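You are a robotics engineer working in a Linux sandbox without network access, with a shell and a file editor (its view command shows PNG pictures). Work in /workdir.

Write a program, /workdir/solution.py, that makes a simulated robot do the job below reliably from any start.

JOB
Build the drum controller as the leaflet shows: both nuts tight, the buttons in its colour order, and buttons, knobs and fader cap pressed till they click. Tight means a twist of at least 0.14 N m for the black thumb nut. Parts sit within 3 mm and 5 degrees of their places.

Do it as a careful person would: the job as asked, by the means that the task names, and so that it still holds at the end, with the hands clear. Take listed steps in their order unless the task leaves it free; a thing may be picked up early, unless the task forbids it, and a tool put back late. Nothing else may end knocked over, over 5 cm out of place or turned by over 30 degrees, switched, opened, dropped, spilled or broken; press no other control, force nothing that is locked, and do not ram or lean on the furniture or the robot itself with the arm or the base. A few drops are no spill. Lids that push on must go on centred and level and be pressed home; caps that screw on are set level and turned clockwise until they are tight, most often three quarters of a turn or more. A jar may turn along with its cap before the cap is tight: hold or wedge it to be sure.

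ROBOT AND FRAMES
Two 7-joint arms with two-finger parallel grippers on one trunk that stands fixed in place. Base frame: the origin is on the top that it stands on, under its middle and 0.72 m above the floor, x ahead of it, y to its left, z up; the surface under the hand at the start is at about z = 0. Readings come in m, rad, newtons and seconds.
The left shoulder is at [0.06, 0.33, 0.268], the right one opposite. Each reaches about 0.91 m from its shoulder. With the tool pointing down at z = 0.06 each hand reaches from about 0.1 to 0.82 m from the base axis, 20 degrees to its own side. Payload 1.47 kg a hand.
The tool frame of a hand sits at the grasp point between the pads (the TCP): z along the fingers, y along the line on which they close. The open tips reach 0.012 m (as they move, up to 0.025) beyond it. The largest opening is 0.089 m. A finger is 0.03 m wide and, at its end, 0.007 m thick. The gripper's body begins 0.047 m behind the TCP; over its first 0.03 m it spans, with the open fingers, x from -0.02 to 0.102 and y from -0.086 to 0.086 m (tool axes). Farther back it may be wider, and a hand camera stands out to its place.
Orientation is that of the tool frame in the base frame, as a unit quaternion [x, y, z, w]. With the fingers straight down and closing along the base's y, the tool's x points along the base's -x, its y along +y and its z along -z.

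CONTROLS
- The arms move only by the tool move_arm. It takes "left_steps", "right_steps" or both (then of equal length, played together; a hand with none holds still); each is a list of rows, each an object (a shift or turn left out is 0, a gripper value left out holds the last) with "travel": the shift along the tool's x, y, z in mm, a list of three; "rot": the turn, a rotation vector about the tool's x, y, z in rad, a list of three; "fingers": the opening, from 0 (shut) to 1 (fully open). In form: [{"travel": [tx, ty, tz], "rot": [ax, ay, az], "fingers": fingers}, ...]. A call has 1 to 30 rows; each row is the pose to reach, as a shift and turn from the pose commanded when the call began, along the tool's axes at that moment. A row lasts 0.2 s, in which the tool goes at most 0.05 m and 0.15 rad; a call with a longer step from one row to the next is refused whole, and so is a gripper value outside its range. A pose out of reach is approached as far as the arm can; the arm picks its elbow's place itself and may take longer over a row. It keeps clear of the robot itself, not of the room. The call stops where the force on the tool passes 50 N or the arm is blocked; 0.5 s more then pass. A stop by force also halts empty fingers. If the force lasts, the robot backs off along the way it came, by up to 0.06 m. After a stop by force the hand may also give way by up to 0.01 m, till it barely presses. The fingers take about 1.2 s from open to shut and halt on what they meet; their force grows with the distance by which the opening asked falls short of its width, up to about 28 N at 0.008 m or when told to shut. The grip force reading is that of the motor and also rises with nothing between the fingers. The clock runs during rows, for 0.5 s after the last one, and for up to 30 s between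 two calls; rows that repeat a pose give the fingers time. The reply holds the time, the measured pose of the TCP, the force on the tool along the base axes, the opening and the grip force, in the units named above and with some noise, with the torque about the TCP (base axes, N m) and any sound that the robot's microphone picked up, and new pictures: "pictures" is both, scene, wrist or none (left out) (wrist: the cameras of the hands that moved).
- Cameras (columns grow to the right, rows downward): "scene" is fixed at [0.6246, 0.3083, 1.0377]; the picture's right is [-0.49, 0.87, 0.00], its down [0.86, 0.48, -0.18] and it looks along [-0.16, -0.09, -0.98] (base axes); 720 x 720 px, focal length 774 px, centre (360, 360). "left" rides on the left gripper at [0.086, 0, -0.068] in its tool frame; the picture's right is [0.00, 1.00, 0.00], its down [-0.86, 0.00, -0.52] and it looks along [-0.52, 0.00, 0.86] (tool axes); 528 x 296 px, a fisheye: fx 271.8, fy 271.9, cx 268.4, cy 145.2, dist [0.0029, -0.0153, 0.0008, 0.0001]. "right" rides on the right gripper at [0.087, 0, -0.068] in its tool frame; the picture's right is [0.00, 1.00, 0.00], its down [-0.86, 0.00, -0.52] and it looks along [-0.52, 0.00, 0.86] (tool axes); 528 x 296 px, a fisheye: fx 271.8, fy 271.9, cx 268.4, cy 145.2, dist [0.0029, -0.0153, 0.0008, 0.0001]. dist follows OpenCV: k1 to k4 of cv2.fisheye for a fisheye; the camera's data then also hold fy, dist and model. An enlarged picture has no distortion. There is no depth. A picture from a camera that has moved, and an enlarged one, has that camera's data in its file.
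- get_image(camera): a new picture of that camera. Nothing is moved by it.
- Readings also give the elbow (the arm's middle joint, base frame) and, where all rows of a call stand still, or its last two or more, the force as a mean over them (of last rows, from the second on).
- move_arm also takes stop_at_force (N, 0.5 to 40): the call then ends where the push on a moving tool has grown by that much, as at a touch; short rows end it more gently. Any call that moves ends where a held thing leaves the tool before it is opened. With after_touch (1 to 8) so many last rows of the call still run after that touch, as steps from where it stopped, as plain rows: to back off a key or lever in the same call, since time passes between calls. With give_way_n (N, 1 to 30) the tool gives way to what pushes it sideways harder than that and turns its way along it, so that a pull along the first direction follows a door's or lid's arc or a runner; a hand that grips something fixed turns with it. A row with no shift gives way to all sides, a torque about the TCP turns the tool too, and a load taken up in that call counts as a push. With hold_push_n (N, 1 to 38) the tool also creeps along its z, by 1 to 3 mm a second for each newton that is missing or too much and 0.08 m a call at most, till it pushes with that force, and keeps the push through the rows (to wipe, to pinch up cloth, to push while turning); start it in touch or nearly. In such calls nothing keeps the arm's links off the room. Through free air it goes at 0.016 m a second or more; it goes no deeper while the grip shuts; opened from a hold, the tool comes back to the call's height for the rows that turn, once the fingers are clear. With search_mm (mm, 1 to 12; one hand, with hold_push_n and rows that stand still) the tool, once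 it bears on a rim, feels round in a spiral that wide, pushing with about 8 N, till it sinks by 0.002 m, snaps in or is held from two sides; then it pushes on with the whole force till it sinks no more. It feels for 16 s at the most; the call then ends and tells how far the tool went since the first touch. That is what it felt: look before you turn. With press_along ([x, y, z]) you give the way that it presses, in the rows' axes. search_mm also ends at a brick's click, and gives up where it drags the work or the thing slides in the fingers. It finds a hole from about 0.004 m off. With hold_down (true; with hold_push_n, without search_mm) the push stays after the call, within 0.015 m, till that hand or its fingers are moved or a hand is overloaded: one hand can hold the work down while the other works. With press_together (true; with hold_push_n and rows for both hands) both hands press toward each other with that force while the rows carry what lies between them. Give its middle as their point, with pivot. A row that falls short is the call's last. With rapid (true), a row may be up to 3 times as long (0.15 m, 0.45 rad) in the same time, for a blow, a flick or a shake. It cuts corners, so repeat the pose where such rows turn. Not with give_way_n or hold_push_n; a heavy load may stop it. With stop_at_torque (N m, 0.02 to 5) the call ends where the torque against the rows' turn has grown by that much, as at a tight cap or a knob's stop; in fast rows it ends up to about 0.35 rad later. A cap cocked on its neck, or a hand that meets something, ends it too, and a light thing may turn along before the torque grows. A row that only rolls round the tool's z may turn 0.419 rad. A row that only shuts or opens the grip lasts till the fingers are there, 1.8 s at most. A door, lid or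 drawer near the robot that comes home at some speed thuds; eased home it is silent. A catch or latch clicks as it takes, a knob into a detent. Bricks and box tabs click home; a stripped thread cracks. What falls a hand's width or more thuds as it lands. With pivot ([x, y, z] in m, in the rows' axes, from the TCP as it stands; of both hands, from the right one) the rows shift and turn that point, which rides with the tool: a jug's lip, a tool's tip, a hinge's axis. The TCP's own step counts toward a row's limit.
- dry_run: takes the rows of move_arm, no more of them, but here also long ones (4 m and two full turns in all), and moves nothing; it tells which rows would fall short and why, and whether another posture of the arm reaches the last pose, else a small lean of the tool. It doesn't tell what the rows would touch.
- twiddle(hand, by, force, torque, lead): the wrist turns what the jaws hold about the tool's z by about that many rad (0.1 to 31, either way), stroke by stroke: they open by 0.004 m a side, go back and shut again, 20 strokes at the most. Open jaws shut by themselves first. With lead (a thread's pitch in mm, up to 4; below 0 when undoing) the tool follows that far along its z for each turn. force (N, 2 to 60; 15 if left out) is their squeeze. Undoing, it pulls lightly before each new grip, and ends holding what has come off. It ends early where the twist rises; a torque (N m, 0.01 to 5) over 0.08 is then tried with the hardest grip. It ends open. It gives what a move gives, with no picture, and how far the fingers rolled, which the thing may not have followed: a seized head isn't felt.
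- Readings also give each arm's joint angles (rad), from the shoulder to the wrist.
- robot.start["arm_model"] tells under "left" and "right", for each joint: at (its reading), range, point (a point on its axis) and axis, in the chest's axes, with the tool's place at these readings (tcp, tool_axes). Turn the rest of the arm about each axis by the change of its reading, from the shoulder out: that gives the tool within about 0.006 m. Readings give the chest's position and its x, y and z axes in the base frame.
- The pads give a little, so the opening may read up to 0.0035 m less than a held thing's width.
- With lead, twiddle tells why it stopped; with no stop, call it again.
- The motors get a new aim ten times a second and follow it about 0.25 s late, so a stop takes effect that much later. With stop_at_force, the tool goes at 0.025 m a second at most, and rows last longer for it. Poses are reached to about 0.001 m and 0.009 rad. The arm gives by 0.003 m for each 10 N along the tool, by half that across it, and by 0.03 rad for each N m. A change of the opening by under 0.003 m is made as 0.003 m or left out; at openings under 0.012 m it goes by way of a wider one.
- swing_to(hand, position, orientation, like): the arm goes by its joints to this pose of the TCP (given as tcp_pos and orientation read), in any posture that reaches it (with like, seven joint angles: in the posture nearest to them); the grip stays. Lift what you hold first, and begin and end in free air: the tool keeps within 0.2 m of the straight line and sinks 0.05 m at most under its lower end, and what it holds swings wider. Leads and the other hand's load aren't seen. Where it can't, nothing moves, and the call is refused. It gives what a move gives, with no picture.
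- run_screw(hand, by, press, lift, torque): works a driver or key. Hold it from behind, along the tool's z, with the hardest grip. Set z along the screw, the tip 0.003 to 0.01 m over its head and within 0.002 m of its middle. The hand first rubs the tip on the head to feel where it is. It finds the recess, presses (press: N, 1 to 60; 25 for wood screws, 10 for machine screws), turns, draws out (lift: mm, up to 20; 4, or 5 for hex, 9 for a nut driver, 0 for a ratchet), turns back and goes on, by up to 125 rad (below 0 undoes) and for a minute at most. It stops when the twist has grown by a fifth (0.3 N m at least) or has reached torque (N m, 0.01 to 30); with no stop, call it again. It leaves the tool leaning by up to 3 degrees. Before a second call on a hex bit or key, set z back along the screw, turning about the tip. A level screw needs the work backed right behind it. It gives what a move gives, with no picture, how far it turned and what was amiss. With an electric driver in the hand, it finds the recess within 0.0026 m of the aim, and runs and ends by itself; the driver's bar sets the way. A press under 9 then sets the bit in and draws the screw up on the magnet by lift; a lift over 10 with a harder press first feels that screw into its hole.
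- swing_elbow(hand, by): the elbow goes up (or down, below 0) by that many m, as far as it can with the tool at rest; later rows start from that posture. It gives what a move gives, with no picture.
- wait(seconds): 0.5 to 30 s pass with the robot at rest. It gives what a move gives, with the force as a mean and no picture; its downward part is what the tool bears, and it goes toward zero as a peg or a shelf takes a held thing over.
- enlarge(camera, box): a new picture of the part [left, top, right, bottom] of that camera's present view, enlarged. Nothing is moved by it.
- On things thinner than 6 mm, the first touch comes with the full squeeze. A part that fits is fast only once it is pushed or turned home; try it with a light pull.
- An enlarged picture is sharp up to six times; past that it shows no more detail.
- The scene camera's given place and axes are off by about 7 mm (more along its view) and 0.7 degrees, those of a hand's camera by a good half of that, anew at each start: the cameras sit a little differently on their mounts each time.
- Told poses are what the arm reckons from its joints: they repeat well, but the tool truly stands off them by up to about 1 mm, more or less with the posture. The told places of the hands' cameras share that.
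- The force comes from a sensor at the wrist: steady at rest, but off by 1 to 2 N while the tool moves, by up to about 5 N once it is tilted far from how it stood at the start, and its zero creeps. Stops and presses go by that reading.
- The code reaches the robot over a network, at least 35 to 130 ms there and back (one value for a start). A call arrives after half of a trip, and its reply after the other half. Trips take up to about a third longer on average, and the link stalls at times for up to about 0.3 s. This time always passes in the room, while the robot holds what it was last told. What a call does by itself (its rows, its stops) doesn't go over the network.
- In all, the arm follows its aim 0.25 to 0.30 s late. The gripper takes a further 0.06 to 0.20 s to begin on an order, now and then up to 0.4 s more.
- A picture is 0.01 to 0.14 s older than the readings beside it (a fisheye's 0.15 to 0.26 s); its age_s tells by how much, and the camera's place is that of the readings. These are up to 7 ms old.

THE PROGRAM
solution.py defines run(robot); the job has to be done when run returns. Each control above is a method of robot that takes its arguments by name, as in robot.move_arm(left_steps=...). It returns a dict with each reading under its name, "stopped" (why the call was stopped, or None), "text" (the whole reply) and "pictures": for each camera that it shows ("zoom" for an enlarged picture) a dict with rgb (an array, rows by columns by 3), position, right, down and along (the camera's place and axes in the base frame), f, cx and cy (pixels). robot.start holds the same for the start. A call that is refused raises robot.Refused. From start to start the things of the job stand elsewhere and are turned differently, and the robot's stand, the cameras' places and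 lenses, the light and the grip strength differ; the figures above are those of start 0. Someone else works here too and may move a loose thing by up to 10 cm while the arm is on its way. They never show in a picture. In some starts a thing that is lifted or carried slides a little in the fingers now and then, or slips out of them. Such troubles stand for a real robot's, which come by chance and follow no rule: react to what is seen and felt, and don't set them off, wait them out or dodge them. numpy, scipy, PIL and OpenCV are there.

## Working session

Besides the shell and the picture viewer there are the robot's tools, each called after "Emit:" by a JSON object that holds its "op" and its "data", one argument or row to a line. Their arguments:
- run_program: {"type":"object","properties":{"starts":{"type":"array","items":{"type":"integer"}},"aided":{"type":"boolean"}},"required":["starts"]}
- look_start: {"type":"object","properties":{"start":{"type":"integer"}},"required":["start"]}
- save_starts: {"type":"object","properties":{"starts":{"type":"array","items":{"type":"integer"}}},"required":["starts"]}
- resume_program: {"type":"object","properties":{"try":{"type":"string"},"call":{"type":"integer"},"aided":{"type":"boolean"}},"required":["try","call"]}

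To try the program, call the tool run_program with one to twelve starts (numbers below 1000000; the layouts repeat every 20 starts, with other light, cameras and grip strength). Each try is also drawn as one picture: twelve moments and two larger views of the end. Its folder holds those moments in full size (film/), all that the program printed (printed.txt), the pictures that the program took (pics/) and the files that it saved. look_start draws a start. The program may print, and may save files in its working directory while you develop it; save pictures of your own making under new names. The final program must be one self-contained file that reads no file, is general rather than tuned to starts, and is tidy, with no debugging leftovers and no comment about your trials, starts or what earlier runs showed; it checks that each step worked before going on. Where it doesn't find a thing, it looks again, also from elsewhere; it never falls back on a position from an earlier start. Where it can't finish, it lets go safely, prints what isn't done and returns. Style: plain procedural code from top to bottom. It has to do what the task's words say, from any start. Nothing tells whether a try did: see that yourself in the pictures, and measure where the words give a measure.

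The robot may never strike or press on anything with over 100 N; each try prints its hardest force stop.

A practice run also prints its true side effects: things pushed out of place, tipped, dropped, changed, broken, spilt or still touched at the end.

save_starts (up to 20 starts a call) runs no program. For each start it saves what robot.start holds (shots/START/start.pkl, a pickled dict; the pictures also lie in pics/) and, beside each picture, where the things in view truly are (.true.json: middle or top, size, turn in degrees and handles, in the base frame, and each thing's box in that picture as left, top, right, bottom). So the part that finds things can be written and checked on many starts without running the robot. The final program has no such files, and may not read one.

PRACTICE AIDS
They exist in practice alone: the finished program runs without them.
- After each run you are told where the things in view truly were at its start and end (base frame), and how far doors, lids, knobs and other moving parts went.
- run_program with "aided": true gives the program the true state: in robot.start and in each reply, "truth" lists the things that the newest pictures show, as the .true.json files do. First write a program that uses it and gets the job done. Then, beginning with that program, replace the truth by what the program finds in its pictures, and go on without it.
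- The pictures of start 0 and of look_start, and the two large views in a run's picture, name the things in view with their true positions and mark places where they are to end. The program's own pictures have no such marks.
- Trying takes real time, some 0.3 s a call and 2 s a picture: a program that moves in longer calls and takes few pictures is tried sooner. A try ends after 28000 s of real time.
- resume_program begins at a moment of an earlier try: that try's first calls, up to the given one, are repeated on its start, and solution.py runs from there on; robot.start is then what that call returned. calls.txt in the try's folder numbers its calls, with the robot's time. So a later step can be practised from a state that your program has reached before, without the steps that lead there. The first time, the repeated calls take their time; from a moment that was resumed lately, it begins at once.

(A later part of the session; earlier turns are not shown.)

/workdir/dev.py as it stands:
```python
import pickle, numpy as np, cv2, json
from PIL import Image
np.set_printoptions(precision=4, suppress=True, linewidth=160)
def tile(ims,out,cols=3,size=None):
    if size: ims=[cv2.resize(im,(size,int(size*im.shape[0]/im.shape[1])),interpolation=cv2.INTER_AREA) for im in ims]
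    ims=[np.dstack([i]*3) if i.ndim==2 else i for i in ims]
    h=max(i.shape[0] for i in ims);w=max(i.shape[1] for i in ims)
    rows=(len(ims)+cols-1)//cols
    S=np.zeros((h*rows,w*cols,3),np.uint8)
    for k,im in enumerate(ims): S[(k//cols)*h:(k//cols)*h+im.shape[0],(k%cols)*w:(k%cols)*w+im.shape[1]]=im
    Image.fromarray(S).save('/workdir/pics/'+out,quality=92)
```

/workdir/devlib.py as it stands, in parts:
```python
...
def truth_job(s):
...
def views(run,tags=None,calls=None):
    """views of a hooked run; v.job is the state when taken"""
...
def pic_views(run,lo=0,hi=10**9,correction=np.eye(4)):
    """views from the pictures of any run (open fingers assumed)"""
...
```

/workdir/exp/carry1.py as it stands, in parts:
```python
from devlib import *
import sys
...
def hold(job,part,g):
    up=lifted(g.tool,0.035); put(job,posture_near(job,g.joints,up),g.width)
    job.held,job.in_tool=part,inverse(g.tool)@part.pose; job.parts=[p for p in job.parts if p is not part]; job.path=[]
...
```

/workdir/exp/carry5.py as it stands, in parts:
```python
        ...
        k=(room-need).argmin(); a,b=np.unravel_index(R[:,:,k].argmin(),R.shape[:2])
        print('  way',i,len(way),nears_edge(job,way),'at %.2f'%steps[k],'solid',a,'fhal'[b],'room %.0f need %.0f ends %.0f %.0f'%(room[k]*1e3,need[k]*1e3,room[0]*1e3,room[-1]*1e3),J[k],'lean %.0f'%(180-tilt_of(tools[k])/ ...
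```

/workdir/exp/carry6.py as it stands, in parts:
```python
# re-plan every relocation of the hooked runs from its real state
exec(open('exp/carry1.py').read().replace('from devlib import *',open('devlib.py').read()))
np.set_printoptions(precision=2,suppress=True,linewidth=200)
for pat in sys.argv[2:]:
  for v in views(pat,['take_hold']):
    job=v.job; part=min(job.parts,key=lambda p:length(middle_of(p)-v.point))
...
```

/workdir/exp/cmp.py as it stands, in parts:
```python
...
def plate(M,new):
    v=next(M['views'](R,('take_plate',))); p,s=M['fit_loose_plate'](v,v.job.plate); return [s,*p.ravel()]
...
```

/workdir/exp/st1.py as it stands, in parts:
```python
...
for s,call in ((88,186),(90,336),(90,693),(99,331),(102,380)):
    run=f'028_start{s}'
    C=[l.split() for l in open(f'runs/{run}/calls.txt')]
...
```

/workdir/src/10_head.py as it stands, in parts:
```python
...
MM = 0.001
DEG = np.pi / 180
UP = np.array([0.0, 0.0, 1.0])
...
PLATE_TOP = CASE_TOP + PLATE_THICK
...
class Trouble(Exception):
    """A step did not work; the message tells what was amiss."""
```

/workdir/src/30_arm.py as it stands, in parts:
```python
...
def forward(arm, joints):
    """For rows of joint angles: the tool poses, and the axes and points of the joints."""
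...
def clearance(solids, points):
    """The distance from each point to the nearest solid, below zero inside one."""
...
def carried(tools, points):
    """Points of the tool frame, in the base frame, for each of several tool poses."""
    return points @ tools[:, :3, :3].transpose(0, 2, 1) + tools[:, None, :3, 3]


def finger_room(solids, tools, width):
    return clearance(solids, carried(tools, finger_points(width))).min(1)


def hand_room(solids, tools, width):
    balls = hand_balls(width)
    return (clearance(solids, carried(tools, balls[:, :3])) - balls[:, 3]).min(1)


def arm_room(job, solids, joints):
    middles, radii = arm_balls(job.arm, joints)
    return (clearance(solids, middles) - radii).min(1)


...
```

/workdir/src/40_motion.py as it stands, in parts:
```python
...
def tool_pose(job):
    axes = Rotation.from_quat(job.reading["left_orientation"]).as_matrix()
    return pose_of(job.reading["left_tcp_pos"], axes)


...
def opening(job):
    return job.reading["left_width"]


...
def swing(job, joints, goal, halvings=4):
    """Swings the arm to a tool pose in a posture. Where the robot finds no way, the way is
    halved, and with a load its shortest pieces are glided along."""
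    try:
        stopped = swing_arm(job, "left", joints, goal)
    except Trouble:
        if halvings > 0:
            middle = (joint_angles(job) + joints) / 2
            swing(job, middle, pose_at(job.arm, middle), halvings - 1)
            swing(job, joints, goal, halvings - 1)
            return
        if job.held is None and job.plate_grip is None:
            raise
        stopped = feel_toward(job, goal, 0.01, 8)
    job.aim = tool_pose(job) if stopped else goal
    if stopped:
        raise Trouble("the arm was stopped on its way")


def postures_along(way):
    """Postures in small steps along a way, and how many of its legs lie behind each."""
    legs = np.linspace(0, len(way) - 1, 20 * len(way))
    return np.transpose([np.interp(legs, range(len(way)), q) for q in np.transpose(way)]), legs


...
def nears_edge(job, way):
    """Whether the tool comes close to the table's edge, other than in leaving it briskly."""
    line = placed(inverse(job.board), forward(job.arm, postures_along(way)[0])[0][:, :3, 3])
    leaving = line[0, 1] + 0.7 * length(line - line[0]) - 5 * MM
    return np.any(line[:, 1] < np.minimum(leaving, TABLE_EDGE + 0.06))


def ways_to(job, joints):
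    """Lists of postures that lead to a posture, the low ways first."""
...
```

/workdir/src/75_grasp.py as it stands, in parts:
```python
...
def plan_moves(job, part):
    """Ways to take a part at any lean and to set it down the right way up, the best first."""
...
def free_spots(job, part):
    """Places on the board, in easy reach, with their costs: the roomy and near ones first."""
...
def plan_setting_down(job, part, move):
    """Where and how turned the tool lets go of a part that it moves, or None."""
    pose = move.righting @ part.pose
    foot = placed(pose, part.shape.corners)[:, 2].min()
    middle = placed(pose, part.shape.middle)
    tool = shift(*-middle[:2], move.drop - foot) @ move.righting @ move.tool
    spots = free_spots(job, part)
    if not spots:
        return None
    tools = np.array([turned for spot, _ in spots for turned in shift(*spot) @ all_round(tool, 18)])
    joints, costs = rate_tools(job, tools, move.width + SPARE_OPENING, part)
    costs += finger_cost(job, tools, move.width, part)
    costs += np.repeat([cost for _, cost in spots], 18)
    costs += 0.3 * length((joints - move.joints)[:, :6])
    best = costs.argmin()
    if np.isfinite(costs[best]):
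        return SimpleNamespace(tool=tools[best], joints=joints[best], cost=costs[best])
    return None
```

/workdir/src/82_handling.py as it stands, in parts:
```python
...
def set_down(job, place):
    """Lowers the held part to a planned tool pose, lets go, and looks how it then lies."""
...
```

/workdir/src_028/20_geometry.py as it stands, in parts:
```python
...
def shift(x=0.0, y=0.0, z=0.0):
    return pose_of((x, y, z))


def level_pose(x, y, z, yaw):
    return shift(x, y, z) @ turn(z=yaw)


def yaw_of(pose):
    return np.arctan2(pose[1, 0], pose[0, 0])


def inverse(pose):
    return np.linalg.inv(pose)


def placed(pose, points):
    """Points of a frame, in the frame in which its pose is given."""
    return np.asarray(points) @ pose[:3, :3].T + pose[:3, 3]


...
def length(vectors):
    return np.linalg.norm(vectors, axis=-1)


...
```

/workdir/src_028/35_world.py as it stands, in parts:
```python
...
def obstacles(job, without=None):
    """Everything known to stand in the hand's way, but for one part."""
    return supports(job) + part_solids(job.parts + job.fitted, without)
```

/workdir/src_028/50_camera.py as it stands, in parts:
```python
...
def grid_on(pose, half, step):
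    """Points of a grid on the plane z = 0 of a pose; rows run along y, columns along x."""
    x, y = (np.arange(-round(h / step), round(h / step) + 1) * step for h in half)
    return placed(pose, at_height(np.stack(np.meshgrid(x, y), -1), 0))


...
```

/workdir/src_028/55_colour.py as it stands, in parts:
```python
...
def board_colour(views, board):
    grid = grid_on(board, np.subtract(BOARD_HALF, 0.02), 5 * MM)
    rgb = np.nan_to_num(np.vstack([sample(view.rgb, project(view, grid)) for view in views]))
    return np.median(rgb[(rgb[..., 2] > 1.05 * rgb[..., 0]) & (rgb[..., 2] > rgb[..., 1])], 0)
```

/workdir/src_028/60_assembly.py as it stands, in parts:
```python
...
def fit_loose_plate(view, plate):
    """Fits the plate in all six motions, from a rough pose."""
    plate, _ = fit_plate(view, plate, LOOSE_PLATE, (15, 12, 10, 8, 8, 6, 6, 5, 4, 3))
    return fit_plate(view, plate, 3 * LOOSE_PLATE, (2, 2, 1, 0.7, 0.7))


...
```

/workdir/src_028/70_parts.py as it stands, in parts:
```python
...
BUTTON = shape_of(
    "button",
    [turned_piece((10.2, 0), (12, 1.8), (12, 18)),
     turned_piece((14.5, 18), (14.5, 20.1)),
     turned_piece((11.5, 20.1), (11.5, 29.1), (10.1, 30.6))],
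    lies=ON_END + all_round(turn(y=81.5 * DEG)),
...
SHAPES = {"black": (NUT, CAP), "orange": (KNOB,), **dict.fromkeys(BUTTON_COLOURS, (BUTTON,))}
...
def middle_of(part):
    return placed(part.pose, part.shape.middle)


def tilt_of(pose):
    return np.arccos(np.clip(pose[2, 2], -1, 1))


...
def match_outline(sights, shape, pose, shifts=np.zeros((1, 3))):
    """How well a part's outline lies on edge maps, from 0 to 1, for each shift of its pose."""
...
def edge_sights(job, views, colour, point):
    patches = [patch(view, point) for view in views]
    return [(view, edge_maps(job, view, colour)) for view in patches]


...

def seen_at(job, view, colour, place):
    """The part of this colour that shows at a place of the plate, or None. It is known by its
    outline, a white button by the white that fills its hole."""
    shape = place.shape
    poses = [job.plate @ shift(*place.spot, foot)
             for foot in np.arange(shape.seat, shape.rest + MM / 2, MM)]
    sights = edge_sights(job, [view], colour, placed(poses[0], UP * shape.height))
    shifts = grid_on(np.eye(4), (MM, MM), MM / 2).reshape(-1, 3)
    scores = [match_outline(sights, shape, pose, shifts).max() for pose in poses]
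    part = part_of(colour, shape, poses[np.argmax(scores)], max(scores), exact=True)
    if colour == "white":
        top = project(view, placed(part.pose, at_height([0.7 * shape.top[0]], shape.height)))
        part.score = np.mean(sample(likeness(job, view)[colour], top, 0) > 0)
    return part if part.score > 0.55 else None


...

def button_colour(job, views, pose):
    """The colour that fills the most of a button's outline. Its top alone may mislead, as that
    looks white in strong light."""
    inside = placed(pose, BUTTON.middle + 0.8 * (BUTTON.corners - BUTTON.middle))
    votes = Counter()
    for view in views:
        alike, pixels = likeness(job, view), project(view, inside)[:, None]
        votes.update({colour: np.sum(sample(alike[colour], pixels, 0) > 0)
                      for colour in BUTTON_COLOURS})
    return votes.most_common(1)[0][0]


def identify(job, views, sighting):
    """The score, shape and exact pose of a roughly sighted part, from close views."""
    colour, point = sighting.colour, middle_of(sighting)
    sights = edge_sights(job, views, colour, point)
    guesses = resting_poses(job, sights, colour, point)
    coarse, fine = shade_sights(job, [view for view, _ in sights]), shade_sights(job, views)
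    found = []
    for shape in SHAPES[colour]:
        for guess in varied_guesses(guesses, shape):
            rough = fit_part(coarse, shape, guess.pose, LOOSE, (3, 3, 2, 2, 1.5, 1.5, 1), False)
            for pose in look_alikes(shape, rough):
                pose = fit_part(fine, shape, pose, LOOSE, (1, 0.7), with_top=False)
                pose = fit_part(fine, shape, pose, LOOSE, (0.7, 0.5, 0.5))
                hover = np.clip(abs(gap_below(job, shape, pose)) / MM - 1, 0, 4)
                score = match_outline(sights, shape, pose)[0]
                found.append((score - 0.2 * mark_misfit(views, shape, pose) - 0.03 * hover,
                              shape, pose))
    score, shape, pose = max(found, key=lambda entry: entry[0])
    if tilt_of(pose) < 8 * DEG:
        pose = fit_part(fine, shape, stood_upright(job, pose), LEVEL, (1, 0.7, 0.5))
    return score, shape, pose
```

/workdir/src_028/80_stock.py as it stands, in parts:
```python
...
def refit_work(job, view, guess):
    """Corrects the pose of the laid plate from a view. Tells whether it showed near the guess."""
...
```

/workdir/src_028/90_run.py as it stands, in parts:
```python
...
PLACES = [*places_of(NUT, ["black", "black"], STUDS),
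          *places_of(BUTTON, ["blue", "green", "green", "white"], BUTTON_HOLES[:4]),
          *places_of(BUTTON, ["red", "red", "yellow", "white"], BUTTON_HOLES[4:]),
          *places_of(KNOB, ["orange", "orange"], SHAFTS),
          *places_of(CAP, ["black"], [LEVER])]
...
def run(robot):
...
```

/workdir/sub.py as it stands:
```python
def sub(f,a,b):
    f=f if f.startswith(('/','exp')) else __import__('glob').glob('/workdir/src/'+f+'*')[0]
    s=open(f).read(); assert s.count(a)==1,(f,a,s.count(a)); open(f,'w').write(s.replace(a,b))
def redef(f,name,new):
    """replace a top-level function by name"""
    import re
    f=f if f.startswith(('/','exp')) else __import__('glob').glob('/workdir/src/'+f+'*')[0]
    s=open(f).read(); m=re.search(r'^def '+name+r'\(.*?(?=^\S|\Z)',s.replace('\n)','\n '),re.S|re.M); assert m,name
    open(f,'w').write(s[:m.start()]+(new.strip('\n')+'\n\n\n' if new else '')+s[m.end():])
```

```bash
cd /workdir && cat > exp/carry7.py <<'E'
exec(open('exp/carry1.py').read().replace('from devlib import *',open('devlib.py').read()))
np.set_printoptions(precision=2,suppress=True,linewidth=200)
def travel(job,goal,joints,load):
    solids=obstacles(job); print(placed(inverse(job.board),tool_pose(job)[:3,3]),placed(inverse(job.board),goal[:3,3]))
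    for i,way in enumerate(ways_to(job,joints)):
        if i%6 not in (0,5) or i==0: continue
        J,steps=postures_along(way); tools=forward(job.arm,J)[0]
        R=np.array([[finger_room([q], tools, opening(job)),hand_room([q], tools, opening(job)),arm_room(job,[q],J),clearance([q], carried(tools, load)).min(1)] for q in solids])
        room=R.min((0,1)); ramp=(63*steps-3)*MM; need=np.minimum(np.minimum(room[0]+ramp,room[-1]+ramp[::-1]),0.015)
        k=(room-need).argmin(); a,b=np.unravel_index(R[:,:,k].argmin(),R.shape[:2])
        print('  way',i,len(way),nears_edge(job,way),'at %.2f'%steps[k],'solid',a,'fhal'[b],'room %.0f need %.0f ends %.0f %.0f'%(room[k]*1e3,need[k]*1e3,room[0]*1e3,room[-1]*1e3),J[k],'lean %.0f'%(180-tilt_of(tools[k])/DEG))
for v in views('027_start74',['take_hold'],[425]):
    job=v.job; part=min(job.parts,key=lambda p:length(middle_of(p)-v.point))
    print([(placed(inverse(job.board),s)[:2],round(c,2)) for s,c in free_spots(job,part)])
    plans=[(m,plan_setting_down(job,part,m)) for m in plan_moves(job,part)[:6]]
    for m,p in plans: print(round(m.cost,2),round(180-tilt_of(m.tool)/DEG),p and (round(p.cost,2),p.joints,placed(inverse(job.board),p.tool[:3,3])))
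    plans=[(m,p) for m,p in plans if p is not None]
    m,pl=min(plans,key=lambda p:p[0].cost+p[1].cost)
    hold(job,part,m)
    try: set_down(job,pl)
    except Stop: pass
E
python3 -c "exec(open('exp/carry7.py').read())"
```

```text
[(array([ 0.21, -0.11]), np.float64(0.12)), (array([ 0.17, -0.11]), np.float64(0.61)), (array([ 0.12, -0.11]), np.float64(0.64)), (array([ 0.21, -0.06]), np.float64(0.82)), (array([0.21, 0.1 ]), np.float64(1.25)), (array([ 0.24, -0.  ]), np.float64(1.42)), (array([0.3, 0.1]), np.float64(1.59)), (array([0.21, 0.06]), np.float64(2.13)), (array([-0.1 ,  0.06]), np.float64(2.55)), (array([-0.1 ,  0.01]), np.float64(2.56)), (array([-0.1 , -0.03]), np.float64(2.58))]
1.28 35 (np.float64(2.94), array([-0.44,  0.48, -0.01,  2.96, -0.75, -1.03, -0.28]), array([ 0.14, -0.11,  0.03]))
1.33 30 (np.float64(3.38), array([-0.45,  0.61, -0.01,  2.94, -0.76, -1.19, -0.35]), array([ 0.14, -0.11,  0.03]))
1.33 40 (np.float64(3.42), array([-0.37,  0.24,  0.06,  2.45,  0.92,  0.93, -2.59]), array([ 0.12, -0.12,  0.03]))
1.39 35 (np.float64(3.06), array([-0.35, -0.01, -0.  ,  2.76,  0.88,  0.84, -2.63]), array([ 0.21, -0.12,  0.03]))
1.4 30 (np.float64(3.32), array([-0.41,  0.37, -0.01,  2.96, -0.76, -0.87, -0.19]), array([ 0.13, -0.11,  0.03]))
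1.44 25 (np.float64(2.32), array([-0.43,  0.48, -0.01,  2.96, -0.75, -1.03, -0.27]), array([ 0.13, -0.11,  0.03]))
[ 0.18 -0.17  0.06] [ 0.13 -0.11  0.06]
  way 5 6 False at 3.03 solid 5 a room -1 need 15 ends 27 19 [-0.25 -0.29  0.36  3.02 -0.19 -0.03  0.52] lean 25
  way 6 6 False at 3.03 solid 5 a room -2 need 15 ends 27 19 [-0.15 -0.37  0.26  3.02 -0.2   0.06  0.52] lean 25
  way 11 6 False at 3.03 solid 5 a room -0 need 15 ends 27 19 [-0.07 -0.43  0.19  3.01 -0.2   0.14  0.51] lean 25
  way 12 6 False at 3.15 solid 5 a room 3 need 15 ends 27 19 [-0.08 -0.44  0.12  2.99 -0.33  0.1   0.47] lean 29
  way 17 6 True at 3.28 solid 5 a room 12 need 15 ends 27 19 [-0.1  -0.48  0.05  2.96 -0.51  0.08  0.49] lean 34
  way 18 6 True at 5.00 solid 5 a room 19 need 15 ends 27 19 [-0.47  0.3  -0.01  2.99 -0.85 -0.92 -0.15] lean 47
  way 23 6 True at 2.98 solid 1 a room 16 need 15 ends 27 19 [ 0.1  -0.72  0.03  2.87 -0.17  0.59  0.49] lean 24
  way 24 6 True at 2.98 solid 1 a room 9 need 15 ends 27 19 [ 0.11 -0.75  0.03  2.84 -0.16  0.65  0.49] lean 24
  way 29 6 True at 2.98 solid 1 a room -3 need 15 ends 27 19 [ 0.14 -0.8   0.01  2.71 -0.15  0.84  0.47] lean 24
  way 30 6 True at 2.98 solid 1 a room -5 need 15 ends 27 19 [ 0.14 -0.81  0.01  2.67 -0.15  0.88  0.46] lean 24
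```

```bash
cd /workdir && python3 - <<'E'
from sub import *
sub('75','''    costs += 0.3 * length((joints - move.joints)[:, :6])
''','''    wrist_flips = joints[:, 5] * move.joints[5] < 0
    costs += 0.3 * length((joints - move.joints)[:, :6]) + 1.5 * wrist_flips
''')
E
export OMP_NUM_THREADS=1 OPENBLAS_NUM_THREADS=1; (timeout 560 python3 -c "exec(open('exp/carry6.py').read())" c1.png '019_*' > /tmp/c1.txt 2>&1 & timeout 560 python3 -c "exec(open('exp/carry6.py').read())" c2.png '027_*' > /tmp/c2.txt 2>&1; wait); cat /tmp/c1.txt /tmp/c2.txt | grep -v "stays lying\|^fit"
```

```text
019_start55 179 thumb nut 2 [-0.12 -0.11  0.04] [0.24 0.07 0.18] [ 0.57 -0.34  0.23  3.02  0.75  0.14  2.36] [-0.22  0.84  0.01  2.13 -0.79 -0.9   0.13]
019_start56 282 thumb nut 2 [-0.18 -0.11  0.04] [0.25 0.21 0.17] [-0.48 -0.38  0.95  2.78 -2.22 -0.51 -1.15] [-0.33  0.76  0.13  2.27 -0.33 -0.81 -0.06]
right 77 time 287 beyond edge 0.000 over ledge 0.075 within 7cm 0.179 z mean 0.057 z>.1 0.058 z>.15 0.010 nut near holes 0.023
027_start83 603 fader cap 2 [0.1  0.1  0.04] [0.23 0.13 0.14] [ 0.71  0.28 -0.    2.18 -0.14  0.69 -1.51] [ 0.79  0.13 -0.    2.5  -0.02  0.6  -0.12]
right 73 time 242 beyond edge 0.000 over ledge 0.067 within 7cm 0.173 z mean 0.057 z>.1 0.043 z>.15 0.000 nut near holes 0.000
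```

```bash
cd /workdir && cat > exp/fin2.py <<'E'
from devlib import *
np.set_printoptions(precision=2,suppress=True,linewidth=200)
def score_at(job, view, colour, place):
    shape = place.shape
    poses = [job.plate @ shift(*place.spot, foot) for foot in np.arange(shape.seat, shape.rest + MM / 2, MM)]
    sights = edge_sights(job, [view], colour, placed(poses[0], UP * shape.height))
    shifts = grid_on(np.eye(4), (MM, MM), MM / 2).reshape(-1, 3)
    return max(match_outline(sights, shape, pose, shifts).max() for pose in poses)
R={}
for pat in ('019_*','027_*'):
    for v in views(pat,['survey']):
        job=v.job
        if not job.laid or length((v.point-job.plate[:3,3])[:2])>0.005 or '79' in v.run: continue
        if not refit_work(job,v,job.plate): continue
        for i,place in enumerate(PLACES):
            if place.colour!='white': R.setdefault((place.colour,place.shape.name,i<len(job.fitted)),[]).append((round(float(score_at(job,v,place.colour,place)),2),v.run[-2:]))
for k in sorted(R): print(k,len(R[k]),sorted(R[k])[:4] if k[2] else sorted(R[k])[-5:])
for s,xy,yaw in ((100,(0.51,0.134),175),(88,(0.524,0.141),171)):
    V=pic_views(f'028_start{s}'); job,_=truth_job(s%20); job.parts=[]; job.laid=True; job.board_rgb=board_colour(V[8:16],job.board)
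    v=V[-2]; p=fit_loose_plate(v,level_pose(*xy,PLATE_TOP,yaw*DEG))[0]; job.plate=level_pose(*p[:2,3],PLATE_TOP,yaw_of(p)); v.pose=job.plate@inverse(p)@v.pose
    print(s,[(pl.colour,round(float(score_at(job,v,pl.colour,pl)),2)) for pl in PLACES])
E
time python3 -c "exec(open('exp/fin2.py').read())"
```

```text
('black', 'fader cap', False) 22 [(0.03, '59'), (0.03, '59'), (0.03, '72'), (0.03, '74'), (0.03, '74')]
('black', 'fader cap', True) 19 [(0.61, '82'), (0.63, '55'), (0.63, '75'), (0.64, '42')]
('black', 'thumb nut', False) 15 [(0.11, '82'), (0.12, '53'), (0.12, '55'), (0.18, '55'), (0.3, '74')]
('black', 'thumb nut', True) 67 [(0.3, '59'), (0.3, '72'), (0.37, '58'), (0.4, '50')]
('blue', 'button', False) 10 [(0.06, '82'), (0.07, '51'), (0.07, '51'), (0.07, '55'), (0.07, '74')]
('blue', 'button', True) 31 [(0.59, '75'), (0.6, '55'), (0.62, '55'), (0.62, '58')]
('green', 'button', False) 24 [(0.07, '74'), (0.08, '51'), (0.08, '51'), (0.08, '74'), (0.1, '51')]
('green', 'button', True) 58 [(0.92, '51'), (0.92, '72'), (0.92, '72'), (0.93, '51')]
('orange', 'knob', False) 44 [(0.02, '82'), (0.03, '72'), (0.03, '72'), (0.03, '72'), (0.03, '72')]
('orange', 'knob', True) 38 [(0.57, '42'), (0.59, '58'), (0.6, '72'), (0.61, '53')]
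('red', 'button', False) 32 [(0.09, '51'), (0.09, '53'), (0.09, '53'), (0.09, '58'), (0.1, '51')]
('red', 'button', True) 50 [(0.54, '51'), (0.59, '51'), (0.77, '51'), (0.85, '55')]
('yellow', 'button', False) 20 [(0.09, '51'), (0.09, '58'), (0.11, '55'), (0.15, '51'), (0.16, '55')]
('yellow', 'button', True) 21 [(0.73, '53'), (0.75, '72'), (0.76, '73'), (0.78, '55')]
100 [('black', 0.82), ('black', 0.43), ('blue', 0.58), ('green', 0.67), ('green', 0.61), ('white', 0.23), ('red', 0.62), ('red', 0.61), ('yellow', 0.58), ('white', 0.24), ('orange', 0.47), ('orange', 0.39), ('black', 0.37)]
88 [('black', 0.78), ('black', 0.35), ('blue', 0.62), ('green', 0.82), ('green', 0.74), ('white', 0.35), ('red', 0.64), ('red', 0.76), ('yellow', 0.73), ('white', 0.27), ('orange', 0.58), ('orange', 0.51), ('black', 0.43)]
real	0m25.147s
user	0m24.257s
sys	0m0.997s
```

```bash
cd /workdir && python3 - <<'E'
from sub import *
sub('70','''    return part if part.score > 0.55 else None
''','''    if part.score < 0.38 or shape is BUTTON and button_colour(job, [view], part.pose) != colour:
        return None
    return part
''')
s=open('src/70_parts.py').read()
a=s.index('def button_colour'); b=s.index('def identify'); f=s[a:b]; s=s[:a]+s[b:]
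s=s.replace('def seen_at(',f+'def seen_at('); open('src/70_parts.py','w').write(s)
sub('40','''        raise Trouble("the arm was stopped on its way")''','''        raise Trouble(f"the arm was stopped on its way ({job.reading['stopped']})")''')
E
cat > exp/fin3.py <<'E'
from devlib import *
R=Counter()
for pat in ('019_*','027_*'):
    for v in views(pat,['survey']):
        job=v.job
        if not job.laid or length((v.point-job.plate[:3,3])[:2])>0.005 or v.width<0.08: continue
        if not refit_work(job,v,job.plate): continue
        for i,place in enumerate(PLACES):
            got=tuple(c for c in SHAPES if SHAPES[c]==SHAPES[place.colour] and seen_at(job,v,c,place))
            R[(place.colour,place.shape.name,i<len(job.fitted),got,'79' in v.run)]+=1
for k in sorted(R): print(k,R[k])
E
time timeout 550 python3 -c "exec(open('exp/fin3.py').read())"; python3 lint.py
```

```text
('black', 'fader cap', False, (), False) 9
('black', 'fader cap', False, (), True) 2
('black', 'fader cap', True, ('black',), False) 19
('black', 'thumb nut', False, (), False) 9
('black', 'thumb nut', False, (), True) 2
('black', 'thumb nut', True, ('black',), False) 47
('black', 'thumb nut', True, ('black',), True) 2
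('blue', 'button', False, (), False) 5
('blue', 'button', False, (), True) 1
('blue', 'button', True, ('blue',), False) 23
('blue', 'button', True, ('blue',), True) 1
('green', 'button', False, (), False) 12
('green', 'button', False, (), True) 2
('green', 'button', True, ('green',), False) 44
('green', 'button', True, ('green',), True) 2
('orange', 'knob', False, (), False) 18
('orange', 'knob', False, (), True) 4
('orange', 'knob', True, ('orange',), False) 38
('red', 'button', False, (), False) 14
('red', 'button', False, (), True) 4
('red', 'button', True, ('red',), False) 42
('white', 'button', False, (), False) 15
('white', 'button', False, (), True) 3
('white', 'button', False, ('yellow',), True) 1
('white', 'button', True, ('white',), False) 41
('yellow', 'button', False, (), False) 8
('yellow', 'button', False, (), True) 2
('yellow', 'button', True, ('yellow',), False) 20
unused: set()
command undefined {'refusal'}
persist undefined {'trouble'}
lines 2324 long 0
real	2m57.330s
user	2m53.442s
sys	0m4.043s
```

```bash
cd /workdir && wc -l src/* && cat src/40_motion.py
```

```text
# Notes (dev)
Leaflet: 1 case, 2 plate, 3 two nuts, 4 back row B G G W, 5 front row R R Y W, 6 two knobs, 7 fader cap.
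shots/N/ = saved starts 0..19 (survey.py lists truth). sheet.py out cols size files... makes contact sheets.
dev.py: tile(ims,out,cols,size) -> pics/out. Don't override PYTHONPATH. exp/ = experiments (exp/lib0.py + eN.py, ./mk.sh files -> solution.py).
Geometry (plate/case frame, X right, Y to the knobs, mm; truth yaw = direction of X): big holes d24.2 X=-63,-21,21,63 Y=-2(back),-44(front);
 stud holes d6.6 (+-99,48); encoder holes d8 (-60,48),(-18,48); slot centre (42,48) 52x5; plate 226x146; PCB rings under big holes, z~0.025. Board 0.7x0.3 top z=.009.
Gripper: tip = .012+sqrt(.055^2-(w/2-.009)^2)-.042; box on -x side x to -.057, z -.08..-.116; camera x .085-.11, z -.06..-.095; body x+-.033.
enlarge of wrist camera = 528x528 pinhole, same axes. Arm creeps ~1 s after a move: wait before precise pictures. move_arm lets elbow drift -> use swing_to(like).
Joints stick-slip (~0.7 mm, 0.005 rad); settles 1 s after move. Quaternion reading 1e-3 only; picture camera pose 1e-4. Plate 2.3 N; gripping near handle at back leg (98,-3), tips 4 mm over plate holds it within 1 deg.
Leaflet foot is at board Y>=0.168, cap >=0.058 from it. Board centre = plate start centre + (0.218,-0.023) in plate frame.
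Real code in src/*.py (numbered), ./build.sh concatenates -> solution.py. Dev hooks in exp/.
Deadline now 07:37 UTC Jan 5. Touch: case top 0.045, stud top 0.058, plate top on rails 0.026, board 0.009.
Stud d6 x13 (tip d4), shaft d6 x15 (tip d4), lever 8x3 x13 at X=42. Plate 3 thick; stud hole d6.8; handle legs (+-99; 4,-56) d8 foot d11, top 27.5; rails X=+-62, 10 wide.
Button body d24 z0-18, flange d29 18-20.5, cap d23 to 30.5 (top d20). Nut boss d13.5x4 + disc d22x10, hole d6.4. Knob d20x17 (top d17.4).
    76 src/10_head.py
    65 src/20_geometry.py
   166 src/30_arm.py
    52 src/35_world.py
   196 src/40_motion.py
   203 src/50_camera.py
    39 src/55_colour.py
   248 src/60_assembly.py
   422 src/70_parts.py
   204 src/75_grasp.py
   173 src/80_stock.py
   167 src/82_handling.py
   213 src/85_steps.py
   100 src/90_run.py
  2324 total
# ---------------------------------------------------------------- moving the hand

def command(job, name, **arguments):
    """Calls a control of the robot and keeps its readings and what it heard."""
    try:
        reply = getattr(job.robot, name)(**arguments)
    except job.robot.Refused as refusal:
        raise Trouble(f"the robot refused a call ({refusal})") from None
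    if "left_tcp_pos" in reply:
        job.reading = reply
    job.sounds += str(reply.get("heard", ""))
    return reply


def tool_pose(job):
    axes = Rotation.from_quat(job.reading["left_orientation"]).as_matrix()
    return pose_of(job.reading["left_tcp_pos"], axes)


def joint_angles(job):
    return np.array(job.reading["left_joint angles"])


def opening(job):
    return job.reading["left_width"]


def rest(job, seconds=1.0):
    """Lets the arm settle. Gives the upward force on the tool."""
    return command(job, "wait", seconds=seconds)["left_wrist_force"][2]


def set_fingers(job, width):
    share = float(np.clip(width / FULL_OPENING, 0, 1))
    return command(job, "move_arm", left_steps=[{"fingers": share}])


def rows_toward(start, goal, pace):
    step = inverse(start) @ goal
    way, twist = step[:3, 3], rotation_vector(step[:3, :3])
    count = int(np.clip(np.ceil(max(length(way) / pace, length(twist) / 0.1)), 1, 30))
    return [{"travel": (way / MM * share).tolist(), "rot": (twist * share).tolist()}
            for share in np.arange(1, count + 1) / count]


def glide(job, goal, pace=0.02, touch=None):
    """Moves the tool straight to a pose. Tells whether a force stopped it on the way."""
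    if length(job.aim[:3, 3] - tool_pose(job)[:3, 3]) > 4 * MM:
        job.aim = tool_pose(job)
    guard = {} if touch is None else {"stop_at_force": touch}
    reply = command(job, "move_arm", left_steps=rows_toward(job.aim, goal, pace), **guard)
    job.aim = tool_pose(job) if reply["stopped"] else goal
    return bool(reply["stopped"])


def feel_toward(job, goal, pace, force):
    """Glides until the tool is stopped twice in one place, since a jolt may pass for a touch.
    Tells whether it met something."""
    for _ in range(6):
        start = job.aim
        if not glide(job, goal, pace, force):
            return False
        if length((job.aim - start)[:3, 3]) < 1.5 * MM:
            break
    return True


def swing_arm(job, hand, joints, tool):
    """Swings an arm by its joints. Tells whether it was stopped."""
    quaternion = Rotation.from_matrix(tool[:3, :3]).as_quat()
    reply = command(job, "swing_to", hand=hand, position=tool[:3, 3].tolist(),
                    orientation=quaternion.tolist(), like=joints.tolist())
    return bool(reply["stopped"])


def swing(job, joints, goal, halvings=4):
    """Swings the arm to a tool pose in a posture. Where the robot finds no way, the way is
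    halved, and with a load its shortest pieces are glided along."""
    try:
        stopped = swing_arm(job, "left", joints, goal)
    except Trouble:
        if halvings > 0:
            middle = (joint_angles(job) + joints) / 2
            swing(job, middle, pose_at(job.arm, middle), halvings - 1)
            swing(job, joints, goal, halvings - 1)
            return
        if job.held is None and job.plate_grip is None:
            raise
        stopped = feel_toward(job, goal, 0.01, 8)
    job.aim = tool_pose(job) if stopped else goal
    if stopped:
        raise Trouble(f"the arm was stopped on its way ({job.reading['stopped']})")


def postures_along(way):
    """Postures in small steps along a way, and how many of its legs lie behind each."""
    legs = np.linspace(0, len(way) - 1, 20 * len(way))
    return np.transpose([np.interp(legs, range(len(way)), q) for q in np.transpose(way)]), legs


def way_is_clear(job, way, load, distance):
    """Whether the arm keeps a distance from things along a way; near the ends it may be closer."""
    solids = obstacles(job)
    joints, legs = postures_along(way)
    tools = forward(job.arm, joints)[0]
    room = np.minimum.reduce([finger_room(solids, tools, opening(job)),
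                              hand_room(solids, tools, opening(job)),
                              arm_room(job, solids, joints),
                              clearance(solids, carried(tools, load)).min(1)])
    ramp = (63 * legs - 3) * MM
    needed = np.minimum(room[0] + ramp, room[-1] + ramp[::-1])
    return np.all(room > np.minimum(needed, distance))


def posture_near(job, joints, tool, lever=0.25):
    return solve_joints(job.arm, tool[None], joints[None], 10, lever)[0][0]


def raised(job, joints, height):
    """A posture near the given one with the tool that much higher."""
    return posture_near(job, joints, shift(z=height) @ pose_at(job.arm, joints))


def way_over_board(job, start, end, height):
    """Postures by which the tool goes over the middle part of the board, at a height above the
    straight line."""
    count = int(np.abs(end - start)[:6].max() / 0.6) + 2
    seeds = np.linspace(start, end, count)
    tools = forward(job.arm, seeds)[0]
    line = placed(inverse(job.board), np.linspace(tools[0, :3, 3], tools[-1, :3, 3], count))
    tools[:, :3, 3] = placed(job.board, np.clip(line + height * UP, *CARRYING_SPACE))
    return [start, *(posture_near(job, seed, tool, 0.03) for seed, tool in zip(seeds, tools)), end]


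def nears_edge(job, way):
    """Whether the tool comes close to the table's edge, other than in leaving it briskly."""
    line = placed(inverse(job.board), forward(job.arm, postures_along(way)[0])[0][:, :3, 3])
    leaving = line[0, 1] + 0.7 * length(line - line[0]) - 5 * MM
    return np.any(line[:, 1] < np.minimum(leaving, TABLE_EDGE + 0.06))


def ways_to(job, joints):
    """Lists of postures that lead to a posture, the low ways first."""
    now = joint_angles(job)
    ways = [[now, joints]]
    for height in (0.03, 0.06, 0.1, 0.15, 0.22):
        first, last = raised(job, now, height), raised(job, joints, height)
        ways += [[now, raised(job, (now + joints) / 2, height), joints], [now, first, joints],
                 [now, last, joints], [now, first, last, joints]]
        if job.held is not None:
            ways += [way_over_board(job, now, joints, height - less) for less in (0.015, 0)]
    return ways


def choose_way(job, joints, load):
    """The lowest clear way to a posture. A part is rather carried close by things than near the
    table's edge."""
    ways = ways_to(job, joints)
    choices = [(way, 0.015) for way in ways]
    if job.held is not None:
        choices += [(way, 0.007) for way in ways]
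        choices.sort(key=lambda choice: nears_edge(job, choice[0]))
    for way, distance in choices:
        if way_is_clear(job, way, load, distance):
            return way
    raise Trouble("no clear way leads to a pose")


def travel(job, goal, joints=None, load=np.zeros((1, 3))):
    """Swings the tool to a pose in free air, over what stands between. The load is points in
    the tool frame."""
    if joints is None:
        (joints,), (cost,) = postures(job, goal[None], obstacles(job))
        if not np.isfinite(cost):
            raise Trouble("a pose is out of reach")
    way = choose_way(job, joints, load)
    stops = []
    for a, b in zip(way, way[1:]):
        pieces = int(np.ceil(np.abs(b - a)[:6].max() / 1.2 + 1e-6))
        stops += [a + (b - a) * (i + 1) / pieces for i in range(pieces)]
    for stop in stops[:-1]:
        swing(job, stop, pose_at(job.arm, stop))
    swing(job, joints, goal)


def park_right_arm(job):
    """Lifts the right hand over the leaflet and turns that arm away from the work."""
    arm = read_arm(job.robot.start, "right")
    tool = shift(z=max(0.42 - arm.tool[2, 3], 0)) @ arm.tool
    command(job, "move_arm", right_steps=rows_toward(arm.tool, tool, 0.03))
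    joints = np.array(job.reading["right_joint angles"])
    reach = tool[:3, 3] - arm.point[0]
    joints[0] -= (np.arctan2(reach[1], reach[0]) + 0.2) * arm.axis[0, 2]
    swing_arm(job, "right", joints, pose_at(arm, joints))
```

```bash
cd /workdir && cat build.sh && LIMIT=90 ./build.sh exp/hooks.py && python3 lint.py | head; cat exp/hooks.py | head -80; wc -l solution.py
```

```text
#!/bin/bash
# with extras: a watchdog ends the try after LIMIT minutes of real time (default 20)
cd /workdir; cat src/*.py "$@" > solution.py
if [ $# -gt 0 ]; then cat >> solution.py <<F

_guarded=run
def run(robot):
    import threading, os, sys
    def bark(): print('WATCHDOG'); sys.stdout.flush(); os._exit(3)
    t=threading.Timer(${LIMIT:-20}*60,bark); t.daemon=True; t.start()
    try: _guarded(robot)
    finally: t.cancel()
F
fi
python3 -m py_compile solution.py
unused: set()
command undefined {'refusal'}
persist undefined {'trouble'}
lines 2324 long 0


# ---- dev hooks
import re, pickle, time, sys, traceback
np.set_printoptions(precision=2,suppress=True,linewidth=200)
LOG=open('log.txt','w'); DATA=[]; DEV=SimpleNamespace(truth=[],calls=0,job=None,t0=time.time(),depth=0)
def log(*a):
    print('%4d %6.1f'%(DEV.calls,DEV.job.reading['time_s'] if DEV.job else 0),' '*DEV.depth,*a,file=LOG); LOG.flush()
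def pack(v,tag,**k):
    return dict(told=v.told,pose=v.pose,focal=v.focal,centre=v.centre,jpg=cv2.imencode('.jpg',v.rgb.astype(np.uint8),[1,97,cv2.IMWRITE_JPEG_SAMPLING_FACTOR,cv2.IMWRITE_JPEG_SAMPLING_FACTOR_444])[1],hid=cv2.imencode('.png',v.hidden.astype(np.uint8))[1],tag=tag,**k)
def plain(p): return None if p is None else dict(vars(p),shape=p.shape.name)
def state(job):
    S={k:v for k,v in vars(job).items() if k not in('robot','reading','parts','fitted','held','views')}
    S.update(parts=[plain(p) for p in job.parts],fitted=[plain(p) for p in job.fitted],held=plain(job.held)); return S
class Spy:
    def __init__(s,r): s.r=r; s.start=r.start; s.Refused=r.Refused
    def __getattr__(s,n):
        def f(**k):
            DEV.calls+=1
            try: R=getattr(s.r,n)(**k)
            except s.r.Refused as e: log('REFUSED',n,e); raise
            if R.get('truth') and R.get('pictures'): DEV.truth=R['truth']
            if R.get('stopped') or R.get('heard') or 'hold_push_n' in k or n=='twiddle':
                log('*',n,{a:b for a,b in k.items() if a in('hold_push_n','search_mm','stop_at_force')},'tcp',np.array(R['left_tcp_pos'])*1e3,'F',R.get('left_wrist_force'),'w',R.get('left_width'),R.get('fingers rolled',''),R.get('heard',''),re.sub('the force on the tool changed by as much as was asked.*','touch',str(R.get('stopped') or ''))[:200])
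                if n=='twiddle': log('  text:',{a:b for a,b in R.items() if a not in s.start})
            return R
        return f
def near_truth(p):
    L=[t for t in DEV.truth if t.get('size',[1])[0]<0.05 and length(np.array(t['centre'])-p)<0.04]
    if not L: return ''
    t=min(L,key=lambda t:length(np.array(t['centre'])-p)); return '[%s e%s t%d]'%(t['name'],(p-t['centre'])*1e3,t['tilt'])
def desc(p): return '%s %s %s t%d s%.2f %s'%(p.colour,p.shape.name,(middle_of(p)*1e3).round(),tilt_of(p.pose)/DEG,p.score,near_truth(middle_of(p)))
def six(e): return '%s %s'%(e[:3,3]*1e3,rotation_vector(e[:3,:3])/DEG)
def wrap(name,before=None,after=None):
    if name not in globals(): return
    f=globals()[name]
    def g(*a,**k):
        m=before(*a,**k) if before else None
        if isinstance(m,str): log(name,m)
        DEV.depth+=1
        try: r=f(*a,**k)
        except Trouble as e:
            if not hasattr(e,'told'): e.told=1; log('!! TROUBLE in',name,':',e)
            raise
        finally: DEV.depth-=1
        if after:
            t=after(r,m,*a,**k)
            if t is not None: log(name,'->',t)
        return r
    globals()[name]=g
_hand_view=hand_view
def hand_view(job,point,radius):
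    v=_hand_view(job,point,radius)
    DATA.append(pack(v,sys._getframe(1).f_code.co_name,call=DEV.calls,tool=tool_pose(job),width=opening(job),truth=DEV.truth,point=np.array(point),state=pickle.dumps(state(job)))); return v
_new_job=new_job
def new_job(robot):
    DEV.job=_new_job(robot); return DEV.job
wrap('fit_plate',None,lambda r,m,v,p,l,*a,**k:'%.2f %s'%(r[1],six(inverse(p)@r[0])) if l is NEAR_LEVEL else None)
def true_plate(p): return ' '.join('[e%s t%d]'%((placed(p,(0,0,0.0122))-t['centre'])*1e3,t['tilt']) for t in DEV.truth if t['name']=='face plate')
wrap('fit_loose_plate',None,lambda r,m,v,p,*a,**k:'%.2f %s %s w%.1f f%.0f'%(r[1],six(inverse(p)@r[0]),true_plate(r[0]),opening(DEV.job)*1e3,DEV.job.reading['left_finger_force']))
wrap('is_fast',None,lambda r,m,j:r or None)
wrap('seen_at',None,lambda r,m,j,*a:r and len(j.fitted)<13 and desc(r) or None)
wrap('inspect',lambda j,p:[p.score],lambda r,m,j,p:'(%.2f) '%m[0]+desc(p))
wrap('take_stock',lambda *a:'',lambda r,m,j,*a:'%d parts'%len(j.parts))
wrap('take_hold',lambda j,p,g:desc(p)+' lean %.0f w%.0f cost %.1f drop %.1f right %.0f'%(180-tilt_of(g.tool)/DEG,g.width*1e3,g.cost,getattr(g,'drop',0)*1e3,length(rotation_vector(getattr(g,'righting',np.eye(4))[:3,:3]))/DEG),lambda r,m,j,*a:'w %.1f'%(opening(j)*1e3))
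wrap('look_in_hand',lambda j,*a:[j.in_tool@shift(*j.held.shape.middle)],lambda r,m,j,*a:'w%.1f f%.0f %s %s %s'%(opening(j)*1e3,j.reading['left_finger_force'],((j.in_tool@shift(*j.held.shape.middle))-m[0])[:3,3]*1e3,rotation_vector(j.in_tool[:3,:3]@m[0][:3,:3].T)/DEG,near_truth(placed(held_pose(j),j.held.shape.middle))))
wrap('settle_on',None,lambda r,m,j,g:'%s left %s'%(g[:3,3]*1e3,(tool_pose(j)-g)[:3,3]*1e3))
wrap('set_in',lambda *a:'',lambda r,m,j,s,*a:'foot off %s'%((placed(inverse(j.plate),held_pose(j)[:3,3])-[*s,0])*1e3))
wrap('fit_small_part',lambda j,p,*a:'======== %s %s %s real %.0f'%(p.colour,p.shape.name,p.spot*1e3,time.time()-DEV.t0))
for n in 'search_parts put_plate_back lower_plate check_result give_up spot_on_plate recover put_aside look_around lay_plate take_plate set_down stand_in_reach screw_tight press_home calibrate_camera look_at_work locate_plate'.split(): wrap(n,lambda *a,**k:'')
_match=match_outline
def match_outline(*a):
    r=_match(*a); who=sys._getframe(1).f_code.co_name
    if who not in('identify','seen_at','resting_poses','<listcomp>','<lambda>','<genexpr>'): log('score in',who,'%.2f'%r.max())
    return r
_run=run
def run(robot):
    try: _run(Spy(robot))
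    except Exception: log(traceback.format_exc()); print(traceback.format_exc()[-600:])
    finally:
2413 solution.py
```

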